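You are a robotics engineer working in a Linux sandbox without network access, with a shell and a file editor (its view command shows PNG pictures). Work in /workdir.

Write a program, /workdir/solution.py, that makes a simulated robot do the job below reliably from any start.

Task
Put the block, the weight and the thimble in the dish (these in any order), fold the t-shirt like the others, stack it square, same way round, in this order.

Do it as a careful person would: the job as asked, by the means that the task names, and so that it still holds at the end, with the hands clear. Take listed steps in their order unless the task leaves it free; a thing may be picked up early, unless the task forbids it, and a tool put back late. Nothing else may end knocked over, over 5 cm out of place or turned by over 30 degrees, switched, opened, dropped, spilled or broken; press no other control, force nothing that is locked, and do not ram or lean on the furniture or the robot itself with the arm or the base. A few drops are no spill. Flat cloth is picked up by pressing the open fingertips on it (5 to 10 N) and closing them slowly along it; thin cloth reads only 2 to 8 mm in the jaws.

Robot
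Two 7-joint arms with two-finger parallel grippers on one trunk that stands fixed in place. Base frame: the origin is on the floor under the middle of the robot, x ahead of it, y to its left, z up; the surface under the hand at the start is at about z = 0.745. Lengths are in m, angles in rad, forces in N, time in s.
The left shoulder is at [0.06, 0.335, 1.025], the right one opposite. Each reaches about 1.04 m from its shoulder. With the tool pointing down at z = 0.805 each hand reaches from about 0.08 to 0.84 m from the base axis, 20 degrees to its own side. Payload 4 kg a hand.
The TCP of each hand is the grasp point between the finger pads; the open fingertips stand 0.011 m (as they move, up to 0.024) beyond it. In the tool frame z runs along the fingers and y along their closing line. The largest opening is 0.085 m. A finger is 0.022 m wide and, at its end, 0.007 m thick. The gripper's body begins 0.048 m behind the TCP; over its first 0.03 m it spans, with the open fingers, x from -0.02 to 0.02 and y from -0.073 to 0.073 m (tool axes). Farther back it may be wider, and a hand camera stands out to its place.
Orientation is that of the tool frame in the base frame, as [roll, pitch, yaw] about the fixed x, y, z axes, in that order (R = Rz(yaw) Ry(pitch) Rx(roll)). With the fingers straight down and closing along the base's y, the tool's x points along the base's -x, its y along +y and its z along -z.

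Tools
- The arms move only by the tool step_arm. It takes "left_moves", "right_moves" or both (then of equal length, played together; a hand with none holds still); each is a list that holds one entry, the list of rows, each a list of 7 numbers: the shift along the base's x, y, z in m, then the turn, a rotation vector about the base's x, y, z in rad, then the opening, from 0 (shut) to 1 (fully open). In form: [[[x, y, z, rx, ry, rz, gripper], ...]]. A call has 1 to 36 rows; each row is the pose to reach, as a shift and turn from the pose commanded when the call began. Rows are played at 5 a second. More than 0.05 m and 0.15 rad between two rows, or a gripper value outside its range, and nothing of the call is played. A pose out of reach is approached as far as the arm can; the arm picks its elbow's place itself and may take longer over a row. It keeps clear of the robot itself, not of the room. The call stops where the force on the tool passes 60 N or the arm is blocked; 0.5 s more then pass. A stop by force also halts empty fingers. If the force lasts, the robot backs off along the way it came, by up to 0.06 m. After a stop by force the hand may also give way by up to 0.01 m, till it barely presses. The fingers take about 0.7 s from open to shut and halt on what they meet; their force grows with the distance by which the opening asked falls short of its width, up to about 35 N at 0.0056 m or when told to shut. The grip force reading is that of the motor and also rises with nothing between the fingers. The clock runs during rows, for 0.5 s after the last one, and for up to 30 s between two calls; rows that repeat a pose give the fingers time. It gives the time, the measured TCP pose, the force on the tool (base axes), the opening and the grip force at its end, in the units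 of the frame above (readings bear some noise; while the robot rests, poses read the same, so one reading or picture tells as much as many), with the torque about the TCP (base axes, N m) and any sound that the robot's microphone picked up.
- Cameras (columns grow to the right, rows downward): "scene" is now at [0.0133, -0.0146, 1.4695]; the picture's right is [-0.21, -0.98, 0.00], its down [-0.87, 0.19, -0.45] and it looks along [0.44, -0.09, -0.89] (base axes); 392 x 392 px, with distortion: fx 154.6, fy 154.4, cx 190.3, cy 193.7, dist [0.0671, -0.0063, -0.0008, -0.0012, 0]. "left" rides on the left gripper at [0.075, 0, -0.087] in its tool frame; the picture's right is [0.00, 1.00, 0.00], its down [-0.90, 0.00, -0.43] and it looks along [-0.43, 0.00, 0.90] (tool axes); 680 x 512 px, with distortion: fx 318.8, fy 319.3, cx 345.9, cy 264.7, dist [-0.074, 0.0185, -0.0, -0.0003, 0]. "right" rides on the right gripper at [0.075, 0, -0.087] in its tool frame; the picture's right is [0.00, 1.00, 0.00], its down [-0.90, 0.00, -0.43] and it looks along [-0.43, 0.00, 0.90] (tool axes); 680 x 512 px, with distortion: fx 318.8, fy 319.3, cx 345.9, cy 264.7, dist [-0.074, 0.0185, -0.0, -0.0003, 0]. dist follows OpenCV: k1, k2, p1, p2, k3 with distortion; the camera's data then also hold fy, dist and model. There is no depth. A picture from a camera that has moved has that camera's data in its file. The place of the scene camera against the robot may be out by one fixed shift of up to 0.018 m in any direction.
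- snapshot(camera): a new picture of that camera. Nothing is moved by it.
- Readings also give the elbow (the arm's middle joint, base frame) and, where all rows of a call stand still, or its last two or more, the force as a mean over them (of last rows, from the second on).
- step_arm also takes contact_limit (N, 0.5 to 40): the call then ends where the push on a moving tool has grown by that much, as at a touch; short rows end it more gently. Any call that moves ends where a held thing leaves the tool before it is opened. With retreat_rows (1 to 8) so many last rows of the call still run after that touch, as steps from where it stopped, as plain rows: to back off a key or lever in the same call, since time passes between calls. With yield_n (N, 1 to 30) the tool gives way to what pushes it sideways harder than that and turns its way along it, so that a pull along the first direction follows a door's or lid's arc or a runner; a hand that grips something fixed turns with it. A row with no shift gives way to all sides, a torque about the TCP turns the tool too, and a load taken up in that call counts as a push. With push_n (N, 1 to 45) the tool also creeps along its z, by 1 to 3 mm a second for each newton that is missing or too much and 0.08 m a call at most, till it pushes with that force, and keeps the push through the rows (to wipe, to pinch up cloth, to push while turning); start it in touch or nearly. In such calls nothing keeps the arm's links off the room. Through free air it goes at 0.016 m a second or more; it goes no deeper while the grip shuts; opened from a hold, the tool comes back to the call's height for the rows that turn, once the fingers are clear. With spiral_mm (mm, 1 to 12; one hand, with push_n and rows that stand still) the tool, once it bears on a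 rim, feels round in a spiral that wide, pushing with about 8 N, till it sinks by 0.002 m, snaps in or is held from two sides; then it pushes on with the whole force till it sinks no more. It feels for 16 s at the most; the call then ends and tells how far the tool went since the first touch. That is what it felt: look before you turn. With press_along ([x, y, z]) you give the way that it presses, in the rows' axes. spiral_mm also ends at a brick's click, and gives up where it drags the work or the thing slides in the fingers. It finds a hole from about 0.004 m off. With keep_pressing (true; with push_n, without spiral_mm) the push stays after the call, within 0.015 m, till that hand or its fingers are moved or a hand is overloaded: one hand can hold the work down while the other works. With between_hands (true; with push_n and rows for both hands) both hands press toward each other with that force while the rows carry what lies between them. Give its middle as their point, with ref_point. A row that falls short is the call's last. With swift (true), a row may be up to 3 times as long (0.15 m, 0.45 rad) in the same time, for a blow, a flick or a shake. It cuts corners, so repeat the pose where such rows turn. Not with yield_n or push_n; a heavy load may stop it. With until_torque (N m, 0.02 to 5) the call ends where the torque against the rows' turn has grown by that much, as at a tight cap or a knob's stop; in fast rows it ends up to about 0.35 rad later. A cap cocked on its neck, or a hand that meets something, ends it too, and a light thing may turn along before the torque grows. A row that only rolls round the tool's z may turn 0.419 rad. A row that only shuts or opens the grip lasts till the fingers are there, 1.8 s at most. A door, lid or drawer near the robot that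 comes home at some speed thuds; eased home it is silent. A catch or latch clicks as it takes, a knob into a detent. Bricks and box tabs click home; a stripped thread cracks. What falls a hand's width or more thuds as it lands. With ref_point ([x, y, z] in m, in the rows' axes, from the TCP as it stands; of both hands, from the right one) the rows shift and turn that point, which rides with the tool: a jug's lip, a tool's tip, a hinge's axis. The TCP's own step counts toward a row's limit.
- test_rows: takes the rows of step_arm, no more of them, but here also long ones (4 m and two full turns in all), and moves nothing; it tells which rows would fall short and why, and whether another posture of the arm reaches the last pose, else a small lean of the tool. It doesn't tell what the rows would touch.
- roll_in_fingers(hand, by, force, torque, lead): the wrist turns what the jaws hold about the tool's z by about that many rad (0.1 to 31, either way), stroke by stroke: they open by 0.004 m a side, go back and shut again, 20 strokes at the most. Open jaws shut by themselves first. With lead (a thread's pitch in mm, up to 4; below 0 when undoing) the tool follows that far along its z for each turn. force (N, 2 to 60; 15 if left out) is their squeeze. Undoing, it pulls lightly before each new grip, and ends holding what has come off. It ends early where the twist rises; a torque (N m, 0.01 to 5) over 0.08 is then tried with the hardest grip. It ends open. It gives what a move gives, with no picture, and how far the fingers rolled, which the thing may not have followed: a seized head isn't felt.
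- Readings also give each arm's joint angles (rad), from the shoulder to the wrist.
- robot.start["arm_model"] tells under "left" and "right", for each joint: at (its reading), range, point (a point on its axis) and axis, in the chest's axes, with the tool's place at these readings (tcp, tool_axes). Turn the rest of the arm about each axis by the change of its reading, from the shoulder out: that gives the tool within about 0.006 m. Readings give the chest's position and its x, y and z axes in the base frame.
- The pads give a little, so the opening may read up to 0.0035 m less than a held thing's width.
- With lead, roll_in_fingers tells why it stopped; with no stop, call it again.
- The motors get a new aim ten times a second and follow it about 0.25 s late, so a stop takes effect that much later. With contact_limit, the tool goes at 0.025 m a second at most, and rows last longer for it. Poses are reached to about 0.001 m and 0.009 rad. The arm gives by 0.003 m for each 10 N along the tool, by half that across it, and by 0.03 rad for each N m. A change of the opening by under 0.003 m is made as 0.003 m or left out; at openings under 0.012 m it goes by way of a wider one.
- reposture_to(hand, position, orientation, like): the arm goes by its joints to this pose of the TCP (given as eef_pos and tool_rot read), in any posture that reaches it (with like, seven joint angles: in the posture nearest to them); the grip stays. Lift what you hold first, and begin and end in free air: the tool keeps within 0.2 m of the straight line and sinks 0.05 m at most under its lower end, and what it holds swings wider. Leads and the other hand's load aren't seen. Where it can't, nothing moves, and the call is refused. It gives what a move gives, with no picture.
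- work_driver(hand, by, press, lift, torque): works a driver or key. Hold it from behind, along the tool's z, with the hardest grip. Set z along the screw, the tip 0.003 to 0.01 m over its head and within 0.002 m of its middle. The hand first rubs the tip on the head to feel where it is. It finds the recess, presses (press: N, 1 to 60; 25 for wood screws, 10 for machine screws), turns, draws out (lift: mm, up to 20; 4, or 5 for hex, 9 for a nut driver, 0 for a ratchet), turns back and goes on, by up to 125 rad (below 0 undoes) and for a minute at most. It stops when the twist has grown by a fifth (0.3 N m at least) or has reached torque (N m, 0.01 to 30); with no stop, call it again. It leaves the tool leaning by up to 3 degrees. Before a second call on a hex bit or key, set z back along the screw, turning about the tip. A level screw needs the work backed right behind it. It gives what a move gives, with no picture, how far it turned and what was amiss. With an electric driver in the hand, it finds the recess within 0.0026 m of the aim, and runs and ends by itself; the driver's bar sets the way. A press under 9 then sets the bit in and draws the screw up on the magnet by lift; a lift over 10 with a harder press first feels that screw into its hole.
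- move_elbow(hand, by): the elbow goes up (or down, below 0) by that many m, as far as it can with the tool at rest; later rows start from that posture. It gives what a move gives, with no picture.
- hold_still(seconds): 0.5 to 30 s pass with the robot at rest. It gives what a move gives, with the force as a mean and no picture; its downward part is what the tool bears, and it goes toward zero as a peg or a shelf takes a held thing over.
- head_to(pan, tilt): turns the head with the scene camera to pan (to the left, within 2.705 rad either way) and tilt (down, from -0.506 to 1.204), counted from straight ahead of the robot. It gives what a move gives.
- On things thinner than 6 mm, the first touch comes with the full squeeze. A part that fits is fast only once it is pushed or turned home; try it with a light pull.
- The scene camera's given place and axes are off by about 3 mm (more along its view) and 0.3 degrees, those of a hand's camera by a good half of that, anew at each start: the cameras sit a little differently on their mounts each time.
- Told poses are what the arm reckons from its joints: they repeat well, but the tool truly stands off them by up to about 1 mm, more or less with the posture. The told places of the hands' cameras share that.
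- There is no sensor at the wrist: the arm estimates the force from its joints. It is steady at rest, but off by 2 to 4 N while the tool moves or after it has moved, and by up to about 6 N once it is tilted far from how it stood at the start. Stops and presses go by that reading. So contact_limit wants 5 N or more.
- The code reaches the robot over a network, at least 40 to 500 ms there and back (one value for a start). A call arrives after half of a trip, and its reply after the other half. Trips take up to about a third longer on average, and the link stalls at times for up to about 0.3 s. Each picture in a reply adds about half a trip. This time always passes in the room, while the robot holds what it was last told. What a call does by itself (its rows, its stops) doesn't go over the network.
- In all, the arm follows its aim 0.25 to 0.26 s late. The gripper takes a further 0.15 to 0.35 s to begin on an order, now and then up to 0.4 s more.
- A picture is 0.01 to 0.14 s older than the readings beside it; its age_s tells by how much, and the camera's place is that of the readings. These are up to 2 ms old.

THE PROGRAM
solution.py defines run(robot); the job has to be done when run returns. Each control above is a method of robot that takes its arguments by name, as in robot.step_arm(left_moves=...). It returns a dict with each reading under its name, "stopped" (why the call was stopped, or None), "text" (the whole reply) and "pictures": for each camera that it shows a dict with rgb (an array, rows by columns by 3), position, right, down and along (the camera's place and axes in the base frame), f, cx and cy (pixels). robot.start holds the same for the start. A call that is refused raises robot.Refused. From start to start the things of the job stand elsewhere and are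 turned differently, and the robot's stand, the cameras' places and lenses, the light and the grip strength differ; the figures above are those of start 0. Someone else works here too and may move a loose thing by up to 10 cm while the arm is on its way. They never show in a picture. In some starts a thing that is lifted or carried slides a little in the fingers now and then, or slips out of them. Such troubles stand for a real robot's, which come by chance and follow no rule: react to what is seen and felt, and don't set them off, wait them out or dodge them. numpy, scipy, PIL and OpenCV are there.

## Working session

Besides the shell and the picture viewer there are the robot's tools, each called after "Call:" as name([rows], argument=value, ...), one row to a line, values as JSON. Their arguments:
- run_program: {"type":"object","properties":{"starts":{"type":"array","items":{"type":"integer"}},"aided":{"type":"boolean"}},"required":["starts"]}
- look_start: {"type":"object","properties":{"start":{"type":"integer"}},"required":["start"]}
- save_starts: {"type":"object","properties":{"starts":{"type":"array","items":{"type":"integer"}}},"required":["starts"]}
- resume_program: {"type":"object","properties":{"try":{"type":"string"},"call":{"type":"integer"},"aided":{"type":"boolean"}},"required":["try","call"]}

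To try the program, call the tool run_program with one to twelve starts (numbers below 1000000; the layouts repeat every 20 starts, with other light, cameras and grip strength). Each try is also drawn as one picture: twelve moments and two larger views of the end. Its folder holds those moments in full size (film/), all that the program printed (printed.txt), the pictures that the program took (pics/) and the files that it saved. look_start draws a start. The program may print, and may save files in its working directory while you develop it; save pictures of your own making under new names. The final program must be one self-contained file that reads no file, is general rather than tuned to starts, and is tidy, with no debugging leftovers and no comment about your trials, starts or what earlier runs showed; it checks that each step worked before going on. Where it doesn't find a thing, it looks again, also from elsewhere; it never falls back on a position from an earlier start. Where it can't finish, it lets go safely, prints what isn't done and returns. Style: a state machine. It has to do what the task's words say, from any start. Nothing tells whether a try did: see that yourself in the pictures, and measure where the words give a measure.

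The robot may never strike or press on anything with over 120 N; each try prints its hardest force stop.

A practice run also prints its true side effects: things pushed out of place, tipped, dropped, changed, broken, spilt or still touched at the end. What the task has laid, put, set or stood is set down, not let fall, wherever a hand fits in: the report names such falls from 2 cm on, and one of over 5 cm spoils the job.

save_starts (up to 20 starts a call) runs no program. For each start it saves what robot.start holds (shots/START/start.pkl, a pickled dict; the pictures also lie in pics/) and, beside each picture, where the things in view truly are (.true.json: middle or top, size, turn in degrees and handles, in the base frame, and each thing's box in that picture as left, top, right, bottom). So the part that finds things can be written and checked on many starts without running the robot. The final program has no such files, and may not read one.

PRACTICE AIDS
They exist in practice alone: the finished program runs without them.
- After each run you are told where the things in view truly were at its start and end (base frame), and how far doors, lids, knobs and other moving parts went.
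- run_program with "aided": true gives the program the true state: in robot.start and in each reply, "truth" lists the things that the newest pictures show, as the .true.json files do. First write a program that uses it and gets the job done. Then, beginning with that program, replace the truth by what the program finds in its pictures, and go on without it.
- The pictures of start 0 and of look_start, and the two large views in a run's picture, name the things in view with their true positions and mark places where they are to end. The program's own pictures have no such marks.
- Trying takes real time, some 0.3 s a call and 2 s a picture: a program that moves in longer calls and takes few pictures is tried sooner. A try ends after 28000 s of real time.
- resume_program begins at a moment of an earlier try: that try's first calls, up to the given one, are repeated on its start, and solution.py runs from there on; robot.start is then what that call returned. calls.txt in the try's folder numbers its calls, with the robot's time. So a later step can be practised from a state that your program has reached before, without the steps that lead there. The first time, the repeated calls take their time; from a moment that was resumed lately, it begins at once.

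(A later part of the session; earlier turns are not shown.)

```bash
cd /workdir; ls; wc -l dev/*.py; cat dev/core.py
```

```text
dev
mk.py
pics
runs
shots
solution.py
start0
tmp
 1059 dev/core.py
   88 dev/debug.py
   34 dev/e1.py
   26 dev/e10.py
   22 dev/e11.py
   14 dev/e12.py
   28 dev/e13.py
   10 dev/e14.py
   12 dev/e15.py
   35 dev/e16.py
   22 dev/e17.py
   23 dev/e2.py
   28 dev/e3.py
   29 dev/e4.py
    9 dev/e5.py
   21 dev/e6.py
   35 dev/e7.py
   32 dev/e8.py
   23 dev/e9.py
  122 dev/lib0.py
   20 dev/x1.py
    2 dev/x2.py
 1694 total
"""Clear the t-shirt into the dish, fold it, and stack it on the pile.

The shirt lies face down with its collar away from the robot.  Both sides are
folded in and the hem is brought up to the collar.  The packet is then turned
half round on the table, taken up by its fold with both hands, and drawn over
the pile's far edge, which leaves it face up with the collar away from the robot.

Lengths are in metres and angles in degrees; places are in the base frame.
"""
from dataclasses import dataclass, replace

import cv2
import numpy as np
from scipy.spatial.transform import Rotation

SIDE = {"left": 1, "right": -1}
SHOULDER = {hand: np.array([0.06, 0.335 * sign, 1.025]) for hand, sign in SIDE.items()}
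TIP_BEYOND_TCP = 0.024
TIP_BEYOND_WRIST = 0.333
WRIST_NEAR, WRIST_FAR = 0.285, 0.718     # comfortable distances of the wrist from the shoulder
WRIST_LIMIT = 0.729
OPEN = 0.085
FINGER_WIDTH = 0.022
FINGERS_DOWN = Rotation.from_matrix(np.diag([-1.0, 1.0, -1.0]))

TABLE = 0.745
CLOTH = TABLE + 0.004
CLEAR = TABLE + 0.11                     # fingertips at this height pass over everything


class Trouble(Exception):
    """A step did not work; its state may be tried again."""


class Unfinished(Exception):
    """The job cannot be taken further."""


# ---------------------------------------------------------------- geometry

def unit(angle):
    return np.array([np.cos(np.radians(angle)), np.sin(np.radians(angle))])


def azimuth(vector):
    return float(np.degrees(np.arctan2(vector[1], vector[0])))


def nearest_angle(angle, near, period=360):
    return near + (angle - near + period / 2) % period - period / 2


def at_height(xy, z):
    return np.array([xy[0], xy[1], z], float)


def swing(lean):
    """The turn that makes downward fingers lean along the vector `lean`, by its length."""
    return Rotation.from_rotvec(np.radians([lean[1], -lean[0], 0.0]))


@dataclass(frozen=True)
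class Aim:
    """A hand's pose: where its shut fingertips meet, its yaw, its lean and its opening.

    The jaws close along the azimuth yaw + 90; the camera is on the side yaw + 180.
    """
    tip: np.ndarray
    yaw: float
    lean: np.ndarray
    gap: float

    @staticmethod
    def upright(xy, z, yaw, gap=OPEN):
        return Aim(at_height(xy, z), yaw, np.zeros(2), gap)

    @property
    def rotation(self):
        return swing(self.lean) * Rotation.from_euler("z", self.yaw, degrees=True) * FINGERS_DOWN

    @property
    def axes(self):
        return self.rotation.as_matrix().T

    @property
    def tcp(self):
        return self.tip - TIP_BEYOND_TCP * self.axes[2]

    def with_rotation(self, rotation):
        along = rotation.as_matrix()[:, 2]
        lean = unit(azimuth(along)) * np.degrees(np.arccos(np.clip(-along[2], -1, 1)))
        yaw = azimuth((swing(lean).inv() * rotation * FINGERS_DOWN.inv()).as_matrix()[:, 0])
        return replace(self, yaw=nearest_angle(yaw, self.yaw), lean=lean)

    def tipped(self, toward, angle):
        return self.with_rotation(swing(unit(toward) * angle) * self.rotation)

    def shifted(self, xy=(0, 0), z=0.0, **changes):
        return replace(self, tip=self.tip + at_height(xy, z), **changes)

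    def backed_off(self, distance):
        return replace(self, tip=self.tip - distance * self.axes[2])

    def on_corner(self):
        """The same pose, moved so that the fingertips' lowest corner is where `tip` was."""
        across = self.axes[0] * -np.sign(self.axes[0][2])
        share = min(1.0, abs(across[2]) / 0.2)
        return replace(self, tip=self.tip - FINGER_WIDTH / 2 * across * [share, share, 1])

    def toward(self, other, share):
        return Aim(*(a + share * (b - a) for a, b in zip(vars(self).values(), vars(other).values())))


def stretch(hand, aim):
    return np.linalg.norm(aim.tip - TIP_BEYOND_WRIST * aim.axes[2] - SHOULDER[hand])


def reachable(hand, aim):
    """The aim, leaning toward or away from the shoulder if it cannot be reached as it is."""
    if WRIST_NEAR - 0.012 <= stretch(hand, aim) <= WRIST_LIMIT + 0.001:
        return aim
    outward = azimuth(aim.tip - SHOULDER[hand])
    for angle in sorted(range(-50, 81), key=abs):
        leaning = aim.tipped(outward, angle)
        if WRIST_NEAR <= stretch(hand, leaning) <= WRIST_FAR:
            return leaning
    raise Trouble(f"a place is out of the {hand} hand's reach")


def yaw_for(hand, xy, closing):
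    """The yaw that closes the jaws along `closing` and leaves the wrist room to roll."""
    outward = azimuth(np.asarray(xy)[:2] - SHOULDER[hand][:2])
    return nearest_angle(closing + 90, outward + 105 * SIDE[hand], 180)


def edge_aim(hand, tip, heading, yaw, inward, pitch, gap=0.0):
    """A hand on a cloth edge that runs across `heading`, leaning in toward the other hand."""
    return Aim(tip, heading + yaw, unit(heading - 90 * SIDE[hand]) * inward, gap).tipped(heading, pitch)


def edge_leans(hand, tip, heading, inward, pitch):
    """The leans nearest to (inward, pitch) at which `tip` is within reach, or None."""
    inwards, pitches = np.meshgrid(inward + np.arange(-10.0, 26), np.arange(-35.0, 91))
    i, p = np.radians(inwards)[..., None], np.radians(pitches)[..., None]
    along = (np.cos(i) * (np.sin(p) * at_height(unit(heading), 0) - np.cos(p) * [0, 0, 1])
             + np.sin(i) * at_height(unit(heading - 90 * SIDE[hand]), 0))
    wrist = np.linalg.norm(tip - TIP_BEYOND_WRIST * along - SHOULDER[hand], axis=-1)
    cost = (2 * (inwards - inward)) ** 2 + (pitches - pitch) ** 2
    cost += (4000 * np.maximum(wrist - WRIST_FAR, 0)) ** 2
    cost[(wrist < WRIST_NEAR) | (wrist > WRIST_LIMIT)] = np.inf
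    best = np.unravel_index(cost.argmin(), cost.shape)
    return (inwards[best], pitches[best]) if np.isfinite(cost[best]) else None


@dataclass(frozen=True)
class EdgeHold:
    """A cloth edge held between both hands."""
    half_span: float
    yaw: dict
    inward: dict

    def tip(self, hand, middle, z, heading):
        corner = FINGER_WIDTH / 2 * np.sin(np.radians(self.inward[hand]))
        return at_height(middle + unit(heading + 90) * SIDE[hand] * self.half_span, z + corner)

    def reaches(self, middle, z, heading):
        return all(edge_leans(hand, self.tip(hand, middle, z, heading), heading, self.inward[hand], 0)
                   for hand in SIDE)

    def paths(self, stations):
        """Both hands' aims for the stations (middle, height, heading, pitch) of the edge."""
        paths = {hand: [] for hand in SIDE}
        for middle, z, heading, pitch in stations:
            for hand in SIDE:
                tip = self.tip(hand, middle, z, heading)
                leans = edge_leans(hand, tip, heading, self.inward[hand], pitch)
                if leans is None:
                    raise Trouble(f"the cloth would be out of the {hand} hand's reach")
                pitch = min(leans[1], 60)
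                paths[hand].append(edge_aim(hand, tip, heading, self.yaw[hand], *leans))
        return paths


@dataclass(frozen=True)
class Patch:
    """A rectangle on the table; `length` lies along `heading`."""
    centre: np.ndarray
    heading: float
    length: float
    width: float

    @staticmethod
    def around(points, heading=None):
        """The least rectangle around the points: along `heading`, or else along its long side."""
        centre, (a, b), angle = cv2.minAreaRect(points.astype(np.float32))
        if heading is None:
            best = nearest_angle(angle if a > b else angle + 90, 0, 180)
        else:
            best = nearest_angle(angle, heading, 90)
        if abs(nearest_angle(best - angle, 0, 180)) > 45:
            a, b = b, a
        return Patch(np.array(centre), best, a, b)

    @property
    def ahead(self):
        return unit(self.heading)

    @property
    def aside(self):
        return unit(self.heading + 90)

    def point(self, along, across=0.0):
        return self.centre + along * self.ahead + across * self.aside

    def local(self, points):
        return (points - self.centre) @ np.column_stack([self.ahead, self.aside])

    def distance(self, points):
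        """How far the points lie outside; negative inside."""
        return (np.abs(self.local(points)) - [self.length / 2, self.width / 2]).max(axis=-1)


# ---------------------------------------------------------------- pictures

class View:
    """A picture with its camera, balanced so that the table is grey."""

    def __init__(self, picture, white, aim=None):
        self.picture = picture
        self.rgb = picture["rgb"].astype(np.float32) / white.astype(np.float32)
        self.free = np.ones(self.rgb.shape[:2], np.uint8)
        if aim is not None:
            self.hide_gripper(aim)

    @staticmethod
    def table_colour(picture):
        rgb = picture["rgb"].reshape(-1, 3).astype(float)
        bright = rgb.max(axis=1)
        grey = (np.ptp(rgb, axis=1) < 0.22 * bright) & (bright > 0.6 * np.percentile(bright, 90))
        return np.median(rgb[grey], axis=0) if grey.mean() > 0.03 else np.full(3, 200.0)

    def project(self, points):
        pic = self.picture
        x, y, z = ((points - pic["position"]) @ np.asarray(pic[axis]) for axis in ("right", "down", "along"))
        z = np.maximum(z, 1e-3)
        x, y = x / z, y / z
        shrink = 2.5 / np.maximum(np.hypot(x, y), 2.5)
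        x, y = x * shrink, y * shrink
        k1, k2, p1, p2, k3 = pic.get("dist", np.zeros(5))
        r2 = x * x + y * y
        radial = 1 + r2 * (k1 + r2 * (k2 + r2 * k3))
        u = x * radial + 2 * p1 * x * y + p2 * (r2 + 2 * x * x)
        v = y * radial + p1 * (r2 + 2 * y * y) + 2 * p2 * x * y
        return np.stack([pic["f"] * u + pic["cx"], pic.get("fy", pic["f"]) * v + pic["cy"]], axis=-1)

    def hide_gripper(self, aim):
        inner, end = aim.gap / 2 - 0.003, finger_end(aim.gap) + 0.004
        pad = [(0.014, inner, end), (0.014, inner + 0.016, end), (0.014, inner, -0.03),
               (0.016, inner + 0.026, -0.015)]
        links = [(0.014, inner, -0.022), (0.016, inner + 0.026, -0.012), (0.021, 0.08, -0.05),
                 (0.023, 0.08, -0.08), (0.023, min(inner, 0.004), -0.075)]
        body = [(0.024, 0.045, -0.052), (0.024, 0, -0.052), (0.04, 0.045, -0.08), (0.04, 0, -0.08)]
        for part in (pad, links, body):
            for sign in (1, -1):
                corners = np.array([(x * flip, y * sign, z) for x, y, z in part for flip in (1, -1)])
                pixels = self.project(aim.tcp + corners @ aim.axes).astype(np.int32)
                cv2.fillConvexPoly(self.free, cv2.convexHull(pixels), 0)


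def finger_end(gap):
    """How far the fingertips stand beyond the TCP; they swing back as the jaws open."""
    link = 0.0572
    return TIP_BEYOND_TCP - link + np.sqrt(link ** 2 - (gap / 2 - 0.005) ** 2)


class Plan:
    """A square of a level plane as a view shows it, drawn as if from straight above."""

    def __init__(self, view, centre, z, reach, cell=0.0015):
        steps = np.arange(-reach, reach, cell)
        self.cell = cell
        self.xy = np.asarray(centre)[:2] + np.stack(np.meshgrid(steps, steps, indexing="ij"), axis=-1)
        pixels = view.project(np.dstack([self.xy, np.full(self.xy.shape[:2], z)])).astype(np.float32)
        self.seen = cv2.remap(view.free, pixels, None, cv2.INTER_NEAREST) > 0
        rgb = cv2.remap(view.rgb, pixels, None, cv2.INTER_LINEAR, borderMode=cv2.BORDER_REPLICATE)
        red, green, blue = cv2.split(cv2.GaussianBlur(rgb, (0, 0), 0.7))
        self.bright = np.maximum.reduce([red, green, blue]) + 0.02
        self.yellowness = (np.minimum(red, green) - blue) / self.bright
        self.warmth = (red - blue) / self.bright
        self.cloth = self.seen & (self.yellowness > 0.27)
        self.teal = self.seen & ((np.minimum(green, blue) - red) / self.bright > 0.2)

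    def disc(self, diameter):
        size = 2 * int(round(diameter / self.cell / 2)) + 1
        return cv2.getStructuringElement(cv2.MORPH_ELLIPSE, (size, size))

    def blobs(self, mask, thinnest, least, most=np.inf):
        """The mask's parts with areas in the range, holes filled and thin bits dropped, largest first."""
        mask = cv2.morphologyEx(mask.astype(np.uint8), cv2.MORPH_OPEN, self.disc(thinnest))
        contours, hierarchy = cv2.findContours(mask, cv2.RETR_CCOMP, cv2.CHAIN_APPROX_SIMPLE)
        parts = []
        for index, contour in enumerate(contours):
            if hierarchy[0, index, 3] < 0 and least <= cv2.contourArea(contour) * self.cell ** 2 <= most:
                parts.append(cv2.drawContours(np.zeros_like(mask), [contour], 0, 1, cv2.FILLED) > 0)
        return sorted(parts, key=lambda part: -part.sum())

    def ring(self, part, width):
        return (cv2.dilate(part.astype(np.uint8), self.disc(2 * width)) > 0) & ~part

    def whole(self, part):
        return self.seen[self.ring(part, 0.003)].mean() > 0.97

    def cloth_at(self, xy, least=0.012):
        """The piece of cloth that lies nearest to xy."""
        parts = self.blobs(self.cloth, 0.003, least)
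        if not parts:
            raise Trouble("no cloth is in sight")
        return min(parts, key=lambda part: np.linalg.norm(self.xy[part] - xy, axis=1).min())


def fit_edge(points, origin, outward, span):
    """The line through the outermost points within `span` to either side of origin.

    Returns its point level with origin and the azimuth of its outward normal.
    """
    across = (points - origin) @ unit(outward + 90)
    along = (points - origin) @ unit(outward)
    middles = np.arange(-span + 0.002, span, 0.004)
    rim = np.array([(middle, along[strip].max()) for middle in middles
                    if (strip := np.abs(across - middle) <= 0.002).any()]).reshape(-1, 2)
    if len(rim) < max(3, len(middles) / 3):
        raise Trouble("an edge of the cloth is not in sight")
    first, second = np.triu_indices(len(rim), max(1, len(rim) // 3))
    slope = np.median((rim[second, 1] - rim[first, 1]) / (rim[second, 0] - rim[first, 0]))
    offset = np.median(rim[:, 1] - slope * rim[:, 0])
    return origin + offset * unit(outward), outward - float(np.degrees(np.arctan(slope)))


def extreme(points, direction):
    """The middle of the points that lie farthest along the azimuth."""
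    along = points @ unit(direction)
    return points[along > along.max() - 0.001].mean(axis=0)


def fit_patch(points, heading):
    """A folded garment's rectangle, from its two long edges and its ends."""
    rough = Patch.around(points, heading)
    (left, to_left), (right, to_right) = (
        fit_edge(points, rough.centre, rough.heading + 90 * sign, 0.36 * rough.length) for sign in (1, -1))
< truncated lines 382-830 >
....distance(ends).max() > -0.3 * thing.width:
                self.waiting.append(thing)
        if self.waiting:
            return self.clear_thing
        del self.undone[:len(THINGS)]
        return self.fold_left

    # -- folding

    def pinch(self, pinches):
        """Pinch up the cloth's edge with both hands.  Returns the pinches as they were made."""
        arms = self.arms
        arms.travel({hand: pinch.aim.backed_off(0.05) for hand, pinch in pinches.items()})
        for hand, pinch in pinches.items():
            plan = Plan(arms.view(hand), pinch.edge, pinch.height, 0.05, 0.0007)
            edge, _ = fit_edge(plan.xy[plan.cloth], pinch.edge, pinch.outward, 0.014)
            if np.linalg.norm(edge - pinch.edge) > 0.014:
                raise Trouble("the cloth's edge is not where it was")
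            pinches[hand] = replace(pinch, edge=edge)
        arms.go({hand: [pinch.aim.backed_off(0.015), pinch.aim] for hand, pinch in pinches.items()}, step=0.02)
        arms.press(pinches, 7)
        # The inner finger stays on its spot while the outer one scoops up the edge.
        arms.move({hand: [arms.now(hand).shifted(-unit(pinch.outward) * (pinch.pose.gap / 2 - 0.002), gap=0.0)]
                   for hand, pinch in pinches.items()}, rows=6, rest=1, push_n=7)
        if any(arms.width(hand) < pinch.thinnest for hand, pinch in pinches.items()):
            self.release({hand: unit(pinch.outward) * 0.02 for hand, pinch in pinches.items()}, rise=0.004)
            raise Trouble("a pinch did not catch all layers of the cloth")
        return pinches

    def draw(self, paths, **how):
        """Move both hands with the cloth in them."""
        arrived = self.arms.move(paths, **how)
        if any(self.arms.width(hand) < 0.0005 for hand in paths):
            raise Trouble("the cloth slipped out of the fingers")
        if not arrived:
            raise Trouble("the hands were stopped with the cloth in them")

    def release(self, strokes, rise=0.0):
        """Open a little and stroke outward, so that the pinched bit unrolls and lies flat."""
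        arms = self.arms
        gaps = {hand: max(0.013, arms.width(hand) + 0.008) for hand in strokes}
        arms.set_gap(gaps, rest=2)
        arms.go({hand: [arms.now(hand).shifted(stroke, rise, gap=gaps[hand] + 0.014)]
                 for hand, stroke in strokes.items()}, step=0.012)
        arms.go({hand: [arms.now(hand).shifted(stroke / 4, 0.05)] for hand, stroke in strokes.items()})

    def fold_side(self, side):
        """Fold one side in: its own hand takes the cuff, the other hand the corner of the hem."""
        sign, other = SIDE[side], "right" if side == "left" else "left"
        _, points = self.look_at_spread_shirt()
        flank = Flank.find(points, sign, self.shirt.heading)
        if flank is None:
            raise Trouble(f"the {side} sleeve is not spread out")
        if self.body_width is None:
            self.body_width = (flank.hem_corner - extreme(points, flank.heading - 135 * sign)) @ unit(flank.heading + 90 * sign)
        outward = flank.heading + 90 * sign
        out = unit(outward)
        spine = flank.hem_corner - out * self.body_width / 2
        cuff_yaw = nearest_angle(flank.cuff_outward - 90 * sign, 0)
        pinches = self.pinch({
            side: Pinch(flank.cuff, flank.cuff_outward, 0.04,
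                        Aim(None, cuff_yaw, unit(cuff_yaw) * 8, 0.046).tipped(flank.cuff_outward + 180, 2.5), 0.0008),
            other: Pinch(flank.hem_corner + 0.02 * unit(flank.heading), outward, 0.031,
                         Aim(None, flank.heading, -out * 3, 0.036), 0.0008)})
        end_yaw = flank.heading - 0.8 * (cuff_yaw - flank.heading)
        ends = {side: Aim(None, end_yaw, unit(end_yaw) * 12, 0.0), other: Aim(None, flank.heading, out * 10, 0.0)}
        creases = {side: self.goal_width / 2 + 0.009, other: self.goal_width / 2 - 0.001}
        paths = {}
        for hand, pinch in pinches.items():
            radius = (pinch.inner - spine) @ out - creases[hand]
            start = replace(self.arms.now(hand), tip=at_height(pinch.inner, CLOTH))
            end = reachable(hand, replace(ends[hand], tip=at_height(pinch.inner - 2 * radius * out, CLOTH)))
            # A path close to a triangle leaves the flap hanging slack, so the shirt stays put.
            paths[hand] = [start.toward(end, t).shifted(
                z=radius * (0.65 * (1 - abs(2 * t - 1)) + 0.25 * np.sin(np.pi * t)) + 0.012 * min(1, 4 * t)).on_corner()
                for t in np.linspace(0, 1, 17)[1:]]
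        self.draw(paths)
        self.release({side: unit(2 * flank.heading - flank.cuff_outward) * 0.052, other: -out * 0.025})
        self.shirt = replace(self.shirt, centre=spine + unit(flank.heading) * self.shirt.length / 2,
                             heading=flank.heading)

    goal_width = 0.178

    def fold_left(self):
        self.fold_side("left")
        return self.shift_shirt

    def slide(self, paths, force):
        """Press on the cloth at the first aim of each path and take it along over the table."""
        arms = self.arms
        arms.travel({hand: path[0].shifted(z=0.04) for hand, path in paths.items()})
        arms.go({hand: path[:1] for hand, path in paths.items()}, step=0.02)
        arms.press(paths, force)
        arms.move({hand: [replace(aim, tip=at_height(aim.tip, arms.now(hand).tip[2])) for aim in path[1:]]
                   for hand, path in paths.items()}, step=0.015, rest=1, push_n=force)
        arms.go({hand: [arms.now(hand).shifted(z=0.06)] for hand in paths})

    def shift_shirt(self):
        """Slide the shirt to where both hands reach its hem and its other side well."""
        hem = self.shirt.point(-self.shirt.length / 2)
        room = self.dish.centre[1] - self.dish.width / 2 - hem[1] - self.goal_width / 2 - 0.025
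        shift = np.array([max(0.0, 0.36 - hem[0]), np.clip(-0.07 - hem[1], 0.0, max(room, 0.0))])
        if np.linalg.norm(shift) > 0.03:
            self.park("left")
            starts = {hand: Aim.upright(self.shirt.point(along, 0.0), TABLE - 0.007, self.shirt.heading + 90 * SIDE[hand])
                      for hand, along in (("left", -0.13), ("right", 0.105))}
            self.slide({hand: [start, start.shifted(shift)] for hand, start in starts.items()}, 5)
            self.shirt = replace(self.shirt, centre=self.shirt.centre + shift)
        return self.fold_right

    def fold_right(self):
        self.fold_side("right")
        return self.fold_half

    def look_at_folded(self, height):
        """The strip or packet on the table, as a rectangle and as points."""
        self.park("left")
        for _ in range(3):
            view = self.arms.look_down("right", self.shirt.centre, 0.24, -90)
            plan = Plan(view, self.shirt.centre, height, 0.4)
            part = plan.cloth_at(self.shirt.centre)
            self.shirt = fit_patch(plan.xy[part], self.shirt.heading)
            if plan.whole(part):
                return plan.xy[part]
        raise Trouble("the whole t-shirt does not come into view")

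    def pinch_end(self, points, outward, hold, bite, thickness, thinnest):
        """Take one end of the strip or packet with both hands.  Returns the hold as made, and its middle."""
        patch = self.shirt
        gap = bite + 0.008
        tilt = -np.sign(unit(outward) @ patch.ahead) * np.degrees(thickness / gap)
        middle, outward = fit_edge(points, patch.centre, outward, 0.4 * patch.width)
        heading = nearest_angle(outward, patch.heading, 180)
        across = unit(heading + 90)
        pinches = self.pinch({hand: Pinch(middle + across * sign * hold.half_span, outward, bite,
                                          edge_aim(hand, None, heading, hold.yaw[hand], hold.inward[hand], tilt, gap),
                                          thinnest, CLOTH + thickness) for hand, sign in SIDE.items()})
        left, right = (self.arms.now(hand).tip[:2] for hand in SIDE)
        inner = np.mean([pinch.inner for pinch in pinches.values()], axis=0)
        return (replace(hold, half_span=(left - right) @ across / 2),
                inner + across * (((left + right) / 2 - inner) @ across))

    def fold_half(self):
        """Bring the hem up to the collar."""
        points = self.look_at_folded(CLOTH + 0.002)
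        strip = self.shirt
        if strip.length < 0.3 or strip.width > self.goal_width + 0.04:
            raise Unfinished("the sides of the t-shirt did not fold in evenly")
        bite = 0.046
        hold = EdgeHold(0.355 * strip.width, {"left": 90, "right": -90}, {"left": 22, "right": 22})
        hold, middle = self.pinch_end(points, strip.heading + 180, hold, bite, 0.003, 0.0035)
        crease = strip.length - 0.225
        radius = crease - bite

        def station(along, z, pitch):
            return middle + along * strip.ahead, CLOTH + z, strip.heading, pitch

        # Lifting back toward the robot drags the collar within reach.
        back = min(0.0, 0.37 - middle[0])
        self.draw(hold.paths([station(0.003, 0.05, 4), station(back, radius, 4)]), step=0.02, rest=2)
        plan = Plan(self.arms.view("right"), middle + 0.3 * strip.ahead, CLOTH, 0.25)
        lying = plan.xy[plan.cloth_at(middle + 0.28 * strip.ahead, 0.005)]
        collar = np.percentile((lying - middle) @ strip.ahead, 99.97)
        fold = collar - strip.length + crease
        self.draw(hold.paths([station(fold, radius + 0.004, -3), station(fold + 0.6 * radius, 0.55 * radius, -9),
                              station(fold + radius - 0.008, 0.018, -12)]), step=0.02, rest=2)
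        self.release({hand: strip.ahead * 0.065 for hand in SIDE}, rise=-0.003)
        self.shirt = replace(strip, centre=middle + strip.ahead * (fold + collar) / 2, length=collar - fold)
        return self.turn_packet

    def turn_packet(self):
        """Turn the packet half round on the table, so that its fold is at the far end."""
        self.look_at_folded(TABLE + 0.012)
        packet = self.shirt
        if packet.length > 0.28:
            raise Unfinished("the t-shirt did not stay folded in half")
        self.undone.remove("the t-shirt is not folded")
        start = Aim.upright(packet.point(-0.01), TABLE - 0.006, packet.heading - 90)
        goal = np.array([0.5, min(packet.centre[1], self.dish.centre[1] - self.dish.width / 2 - 0.16)])
        clear = replace(start, tip=at_height((start.tip[0], goal[1]), TABLE))
        self.slide({"right": [start, clear, Aim.upright(goal, TABLE, -271)]}, 7)
        self.shirt = replace(packet, centre=goal - [0.01, 0], heading=0.0)
        return self.stack

    # -- stacking

    def look_at_pile(self):
        self.park("left")
        near = self.pile.centre if self.pile else self.shirt.point(0, -0.35)
        for offset in ((0, 0), (0, 0), (0, 0), (0.15, 0), (-0.15, 0)):
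            view = self.arms.look_down("right", near + offset, 0.27, -90)
            plan = Plan(view, near + offset, TABLE + 0.036, 0.3, 0.001)
            for part in plan.blobs(plan.cloth, 0.003, 0.012):
                if self.shirt.distance(plan.xy[part].mean(axis=0)) > 0.03:
                    pile = fit_patch(plan.xy[part], 0.0)
                    if plan.whole(part) and np.linalg.norm(pile.centre - near - offset) < 0.025:
                        self.pile = pile
                        return
                    near = pile.centre
        raise Trouble("the pile is not in sight")

    def stack(self):
        """Take the packet up by its fold and draw it over the pile's far edge."""
        self.look_at_pile()
        points = self.look_at_folded(TABLE + 0.012)
        packet, pile, top = self.shirt, self.pile, TABLE + 0.042
        bite = P['bite']
        drop, far = packet.length - bite, pile.length / 2
        hold = EdgeHold(0.38 * packet.width, {"left": 90, "right": -270}, {"left": 30, "right": 0})
        beyond = next((along for along in np.arange(far + 0.048, 0, -0.002)
                       if hold.reaches(pile.point(along), top + drop, pile.heading)), None)
        if beyond is None:
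            raise Unfinished("the pile is out of the left hand's reach")
        needed = edge_leans("left", hold.tip("left", pile.point(beyond), top + drop, pile.heading), pile.heading, 30, 30)[0]
        hold = replace(hold, inward={"left": float(np.clip(needed, 30, 42)), "right": 0})
        hold, middle = self.pinch_end(points, packet.heading, hold, bite, 0.0063, 0.005)
        skew = (middle - packet.centre) @ packet.aside
        high = top + drop + 0.04

        def station(along, z, pitch):
            return pile.point(along, skew), top + z, pile.heading, pitch

        beyond = next(along for along in np.arange(far + 0.048, 0, -0.002) if hold.reaches(*station(along, drop, 0)[:3]))
        print('beyond', beyond, far, hold)
        lifted = middle - 0.06 * packet.ahead
        self.draw(hold.paths([(middle - 0.03 * packet.ahead, TABLE + 0.075, packet.heading, -10),
                              (lifted, TABLE + drop, packet.heading, 0), (lifted, high, packet.heading, 0)]), step=0.025)
        self.draw(hold.paths([(lifted + share * (pile.point(beyond, skew) - lifted), high,
                               packet.heading + share * (pile.heading - packet.heading), 30 * share)
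                              for share in np.linspace(0, 1, 9)[1:]]), step=0.025, rest=3)
        self.arms.view("left")
        # The pile's edge wipes the hanging halves flat as they are drawn over it.
        self.draw(hold.paths([station(beyond, drop - 0.022, 30)]), step=0.02, rest=1)
        end = bite - packet.length / 2
        self.draw(hold.paths([station(min(beyond, far - 0.012), drop - 0.037, 30), station(far - 0.062, drop - 0.062, 30),
                              station(end + 0.082, 0.085, 25), station(end + 0.042, 0.05, 20),
                              station(end, P['height'], 10)]), step=0.015, rest=2)
        self.arms.view("left")
        self.release({hand: -pile.ahead * (bite + 0.01) for hand in SIDE}, rise=0.024 - P['height'])
        return self.check_stack

    def check_stack(self):
        self.park("left")
        view = self.arms.look_down("right", self.pile.centre, 0.29, self.pile.heading - 90)
        plan = Plan(view, self.pile.centre, TABLE + 0.055, 0.3, 0.001)
        outline = self.pile.local(plan.xy[plan.cloth_at(self.pile.centre)])
        overhang = np.abs(np.percentile(outline, [0.1, 99.9], axis=0)) - [self.pile.length / 2, self.pile.width / 2]
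        if np.abs(overhang).max() > 0.025:
            raise Unfinished("the t-shirt does not lie square on the pile")
        self.undone.clear()


def run(robot):
    job = Job(robot)
    try:
        job.run(job.survey)
    except Unfinished as reason:
        try:
            job.let_go()
        except (Trouble, robot.Refused) as trouble:
            print(f"let_go: {trouble}")
        print(f"Stopped because {reason}. Not done: {'; '.join(job.undone)}.")
```

```bash
cd /workdir; cat mk.py; cat dev/debug.py; cat dev/x2.py; cat tmp/sheet.py; ls runs | tail -30
```

```text
#!/usr/bin/env python
# mk.py [stop=STATE] [verb=N] [resume=path.pk] [as=STATE] [extra=file]
import sys,base64,re,os
o=dict(a.split('=',1) for a in sys.argv[1:])
core=open('/workdir/dev/core.py').read()
states=sorted(set(re.findall(r'return self\.(\w+)(?: if [^\n]* else self\.(\w+))?\n',core[core.index('class Job'):])))
names={n for p in states for n in p if n}|{'survey'}
names={n for n in names if f'def {n}(self)' in core}
res=None
if 'resume' in o:
    b=os.path.basename(o['resume'])[:-3].split('_',2)
    res=(o.get('as',b[2]),int(b[1]),base64.b64encode(open(o['resume'],'rb').read()).decode())
    print('resume at call',res[1],res[0])
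wrap=[n for n in ("pinch","draw") if f"def {n}(" in core and "nowrap" not in o]
cfg=f"\nSTOP={o.get('stop')!r}; VERB={int(o.get('verb',1))}; RESUME={res!r}; STATES={sorted(names)!r}; WRAP={wrap!r}\n"
extra=open(o['extra']).read() if 'extra' in o else ''
open('/workdir/solution.py','w').write(core+'\n'+extra+cfg+open('/workdir/dev/debug.py').read())
compile(open('/workdir/solution.py').read(),'s','exec'); print(sorted(names))


# ================= development harness
import pickle as _pk, time as _tm, base64 as _b64, traceback as _tb
np.set_printoptions(precision=3, suppress=True, linewidth=200)
_D = dict(n=0, calls=0, t0=_tm.time(), state='', truth=None)
def _f(p):
    return None if p is None else f"({p.centre[0]:.3f},{p.centre[1]:.3f} h{p.heading:.1f} {p.length:.3f}x{p.width:.3f})"
class _Rob:
    def __init__(s, r): s._r = r; s.start = r.start; s.Refused = r.Refused
    def __getattr__(s, k):
        fn = getattr(s._r, k)
        def call(**kw):
            _D['calls'] += 1
            r = fn(**kw)
            if r.get('truth') is not None: _D['truth'] = r['truth']
            if r.get('stopped') and 'left the tool' not in r['stopped'] and ('changed by as' not in r['stopped'] or VERB > 1): print(f"   c{_D['calls']} stop: {r['stopped'][:70]}")
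            return r
        return call
_view = Arms.view
def _v(self, camera, picture=None):
    v = _view(self, camera, picture)
    aim = self.now(camera) if camera in SIDE else None
    d = dict(v.picture); d['white'] = self.white[camera]; d['truth'] = _D['truth']; d['call'] = _D['calls']
    d['aim'] = None if aim is None else (aim.tip, aim.yaw, aim.lean, self.width(camera))
    _pk.dump(d, open(f"v{_D['n']:02d}_{_D['state']}_{camera}.pkl", 'wb')); _D['n'] += 1
    return v
Arms.view = _v
_play = Arms.play
def _p(self, plans, options):
    ok = _play(self, plans, options)
    if VERB > 1 or (not ok and not self.reading['stopped']):
        print(f"   c{_D['calls']} ok={ok}", *(f"{h[0]} {self.now(h).tip} want {p[-1].tip} y{p[-1].yaw:.0f} l{p[-1].lean.round()} w{self.width(h):.4f} F{np.round(self.reading[h+'_contact_force'])} el{np.array(self.reading[h+'_elbow'])} q{np.round(self.reading[h+'_joint angles'],2)}" for h, p in plans.items()))
        if not ok and not self.reading['stopped'] and _D.setdefault('txt', 0) < 2: _D['txt'] += 1; print(self.reading['text'][-300:])
    return ok
Arms.play = _p
def _wrap(name):
    fn = getattr(Job, name)
    def w(self, *a, **k):
        r = fn(self, *a, **k)
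        R = self.arms.reading
        print(f" {name[0]}{self.arms.width('left')*1000:.1f},{self.arms.width('right')*1000:.1f}" + (f"(j3 {R['right_joint angles'][2]:.1f} ely {R['right_elbow'][1]:.2f})" if _D['state'] == 'stack' else ''), end='')
        return r
    w.__name__ = name
    setattr(Job, name, w)
for _n in WRAP: _wrap(_n)
def _state(name):
    fn = getattr(Job, name)
    def w(self):
        _D['state'] = name
        keep = {k: v for k, v in vars(self).items() if k != 'arms'}
        keep['_arms'] = {k: v for k, v in vars(self.arms).items() if k not in ('robot', 'reading')}
        _pk.dump(_flat(keep), open(f"s_{_D['calls']:03d}_{name}.pk", 'wb'))
        if VERB and (VERB > 1 or name not in ('survey', 'clear_thing', 'check_dish', 'shift_shirt')): print(f"\n{name} c{_D['calls']} {_f(self.shirt) if name in ('turn_packet','stack','check_stack') else ''}" + (f" dish{_f(self.dish)} pile{_f(self.pile)}" if VERB > 1 else ''), end='', flush=True)
        if name == STOP: return None
        return fn(self)
    w.__name__ = name
    setattr(Job, name, w)
def _flat(o):
    if isinstance(o, Thing): return ('Thing', o.name)
    if hasattr(o, '__dataclass_fields__'): return ('DC', type(o).__name__, {k: _flat(v) for k, v in vars(o).items()})
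    if isinstance(o, dict): return {k: _flat(v) for k, v in o.items()}
    if isinstance(o, list): return [_flat(v) for v in o]
    return o
def _unflat(o):
    if isinstance(o, tuple) and o and isinstance(o[0], str) and o[0] == 'Thing': return next(t for t in THINGS if t.name == o[1])
    if isinstance(o, tuple) and o and isinstance(o[0], str) and o[0] == 'DC': return globals()[o[1]](**_unflat(o[2]))
    if isinstance(o, dict): return {k: _unflat(v) for k, v in o.items()}
    if isinstance(o, list): return [_unflat(v) for v in o]
    return o
for _n in STATES: _state(_n)
_run = run
def run(robot):
    robot = _Rob(robot)
    if RESUME:
        name, calls, blob = RESUME
        _D['calls'] = calls
        init = Job.__init__
        def ini(self, r):
            r.start.setdefault('pictures', {})
            init(self, r)
            keep = _unflat(_pk.loads(_b64.b64decode(blob)))
            vars(self.arms).update(keep.pop('_arms')); vars(self).update(keep)
        Job.__init__ = ini
        jr = Job.run
        Job.run = lambda self, state: jr(self, getattr(self, name))
    _run(robot)
    print(f"end c{_D['calls']} real={_tm.time()-_D['t0']:.0f}")
import random
P=dict(bite=random.choice([0.036,0.046]),height=random.choice([0.018,0.028])); print(P)
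import sys,pickle,glob,os; sys.path.insert(0,'/workdir/dev')
from core import *
# sheet.py pattern[,pattern] runs... : top views, x up, y left
def load(f):
    d=pickle.load(open(f,'rb')); a=d.get('aim')
    return View(d,d['white'],None if a is None else Aim(*a)),d
def top(f,c=None,z=CLOTH,reach=0.3,px=400):
    v,d=load(f)
    if c is None:
        p=np.array(d['position']); al=np.array(d['along'])*0.97-np.array(d['down'])*0.22; c=(p+al*(z-p[2])/al[2])[:2]
    st=np.linspace(reach,-reach,px); xy=c+np.stack(np.meshgrid(st,st,indexing='ij'),-1)
    pix=v.project(np.dstack([xy,np.full(xy.shape[:2],z)])).astype(np.float32)
    im=cv2.remap(np.clip(v.rgb*215,0,255).astype(np.uint8),pix,None,cv2.INTER_CUBIC)[:,:,::-1].copy()
    for k in range(-20,30):
        r=int((c[0]+reach-k*0.05)/(2*reach)*px); q=int((c[1]+reach-k*0.05)/(2*reach)*px)
        if 0<=r<px: cv2.line(im,(0,r),(6,r),(0,0,255)); k%2 or cv2.putText(im,f'{k*0.05:.1f}',(8,r+4),0,0.35,(0,0,255))
        if 0<=q<px: cv2.line(im,(q,px-1),(q,px-7),(0,0,255)); k%2 or cv2.putText(im,f'{k*0.05:.1f}',(q-10,px-10),0,0.35,(0,0,255))
    cv2.putText(im,f.split('/')[-2][:]+' '+os.path.basename(f)[:-4],(30,14),0,0.42,(255,0,0))
    return im
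def tile(ims,cols,out='tmp/a.png'):
    while len(ims)%cols: ims.append(np.zeros_like(ims[0]))
    cv2.imwrite(out,np.vstack([np.hstack(ims[i:i+cols]) for i in range(0,len(ims),cols)]))
def first(run,state,k=0,cam='right'):
    fs=sorted(glob.glob(f'{run}/v*_{state}_{cam}.pkl'),key=lambda f:int(os.path.basename(f)[1:].split('_')[0]))
    return fs[k] if len(fs)>(k if k>=0 else -k-1) else None
if __name__=='__main__':
    ims=[]; what=sys.argv[1].split(',')
    spec={'L':('fold_right',0,CLOTH,0.3),'S':('fold_half',0,CLOTH,0.26),'P':('turn_packet',0,0.757,0.18),'T':('stack',1,0.757,0.18),'pile':('stack',0,0.783,0.18),'E':('check_stack',0,0.80,0.18)}
    for run in sys.argv[2:]:
        for w in what:
            s,k,z,r=spec[w]; f=first(run,s,k)
            ims.append(top(f,None,z,r,380) if f else np.zeros((380,380,3),np.uint8))
    tile(ims,len(what) if len(what)>2 else 4)
024_start1
024_start15
024_start7
024_start8
025_start0
025_start1
025_start14
025_start6
026_start10
026_start11
026_start12
026_start13
026_start16
026_start2
026_start3
026_start4
026_start5
026_start9
027_start1
027_start14
027_start16
027_start17
027_start18
027_start19
027_start2
027_start3
027_start4
027_start5
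027_start7
027_start8
```

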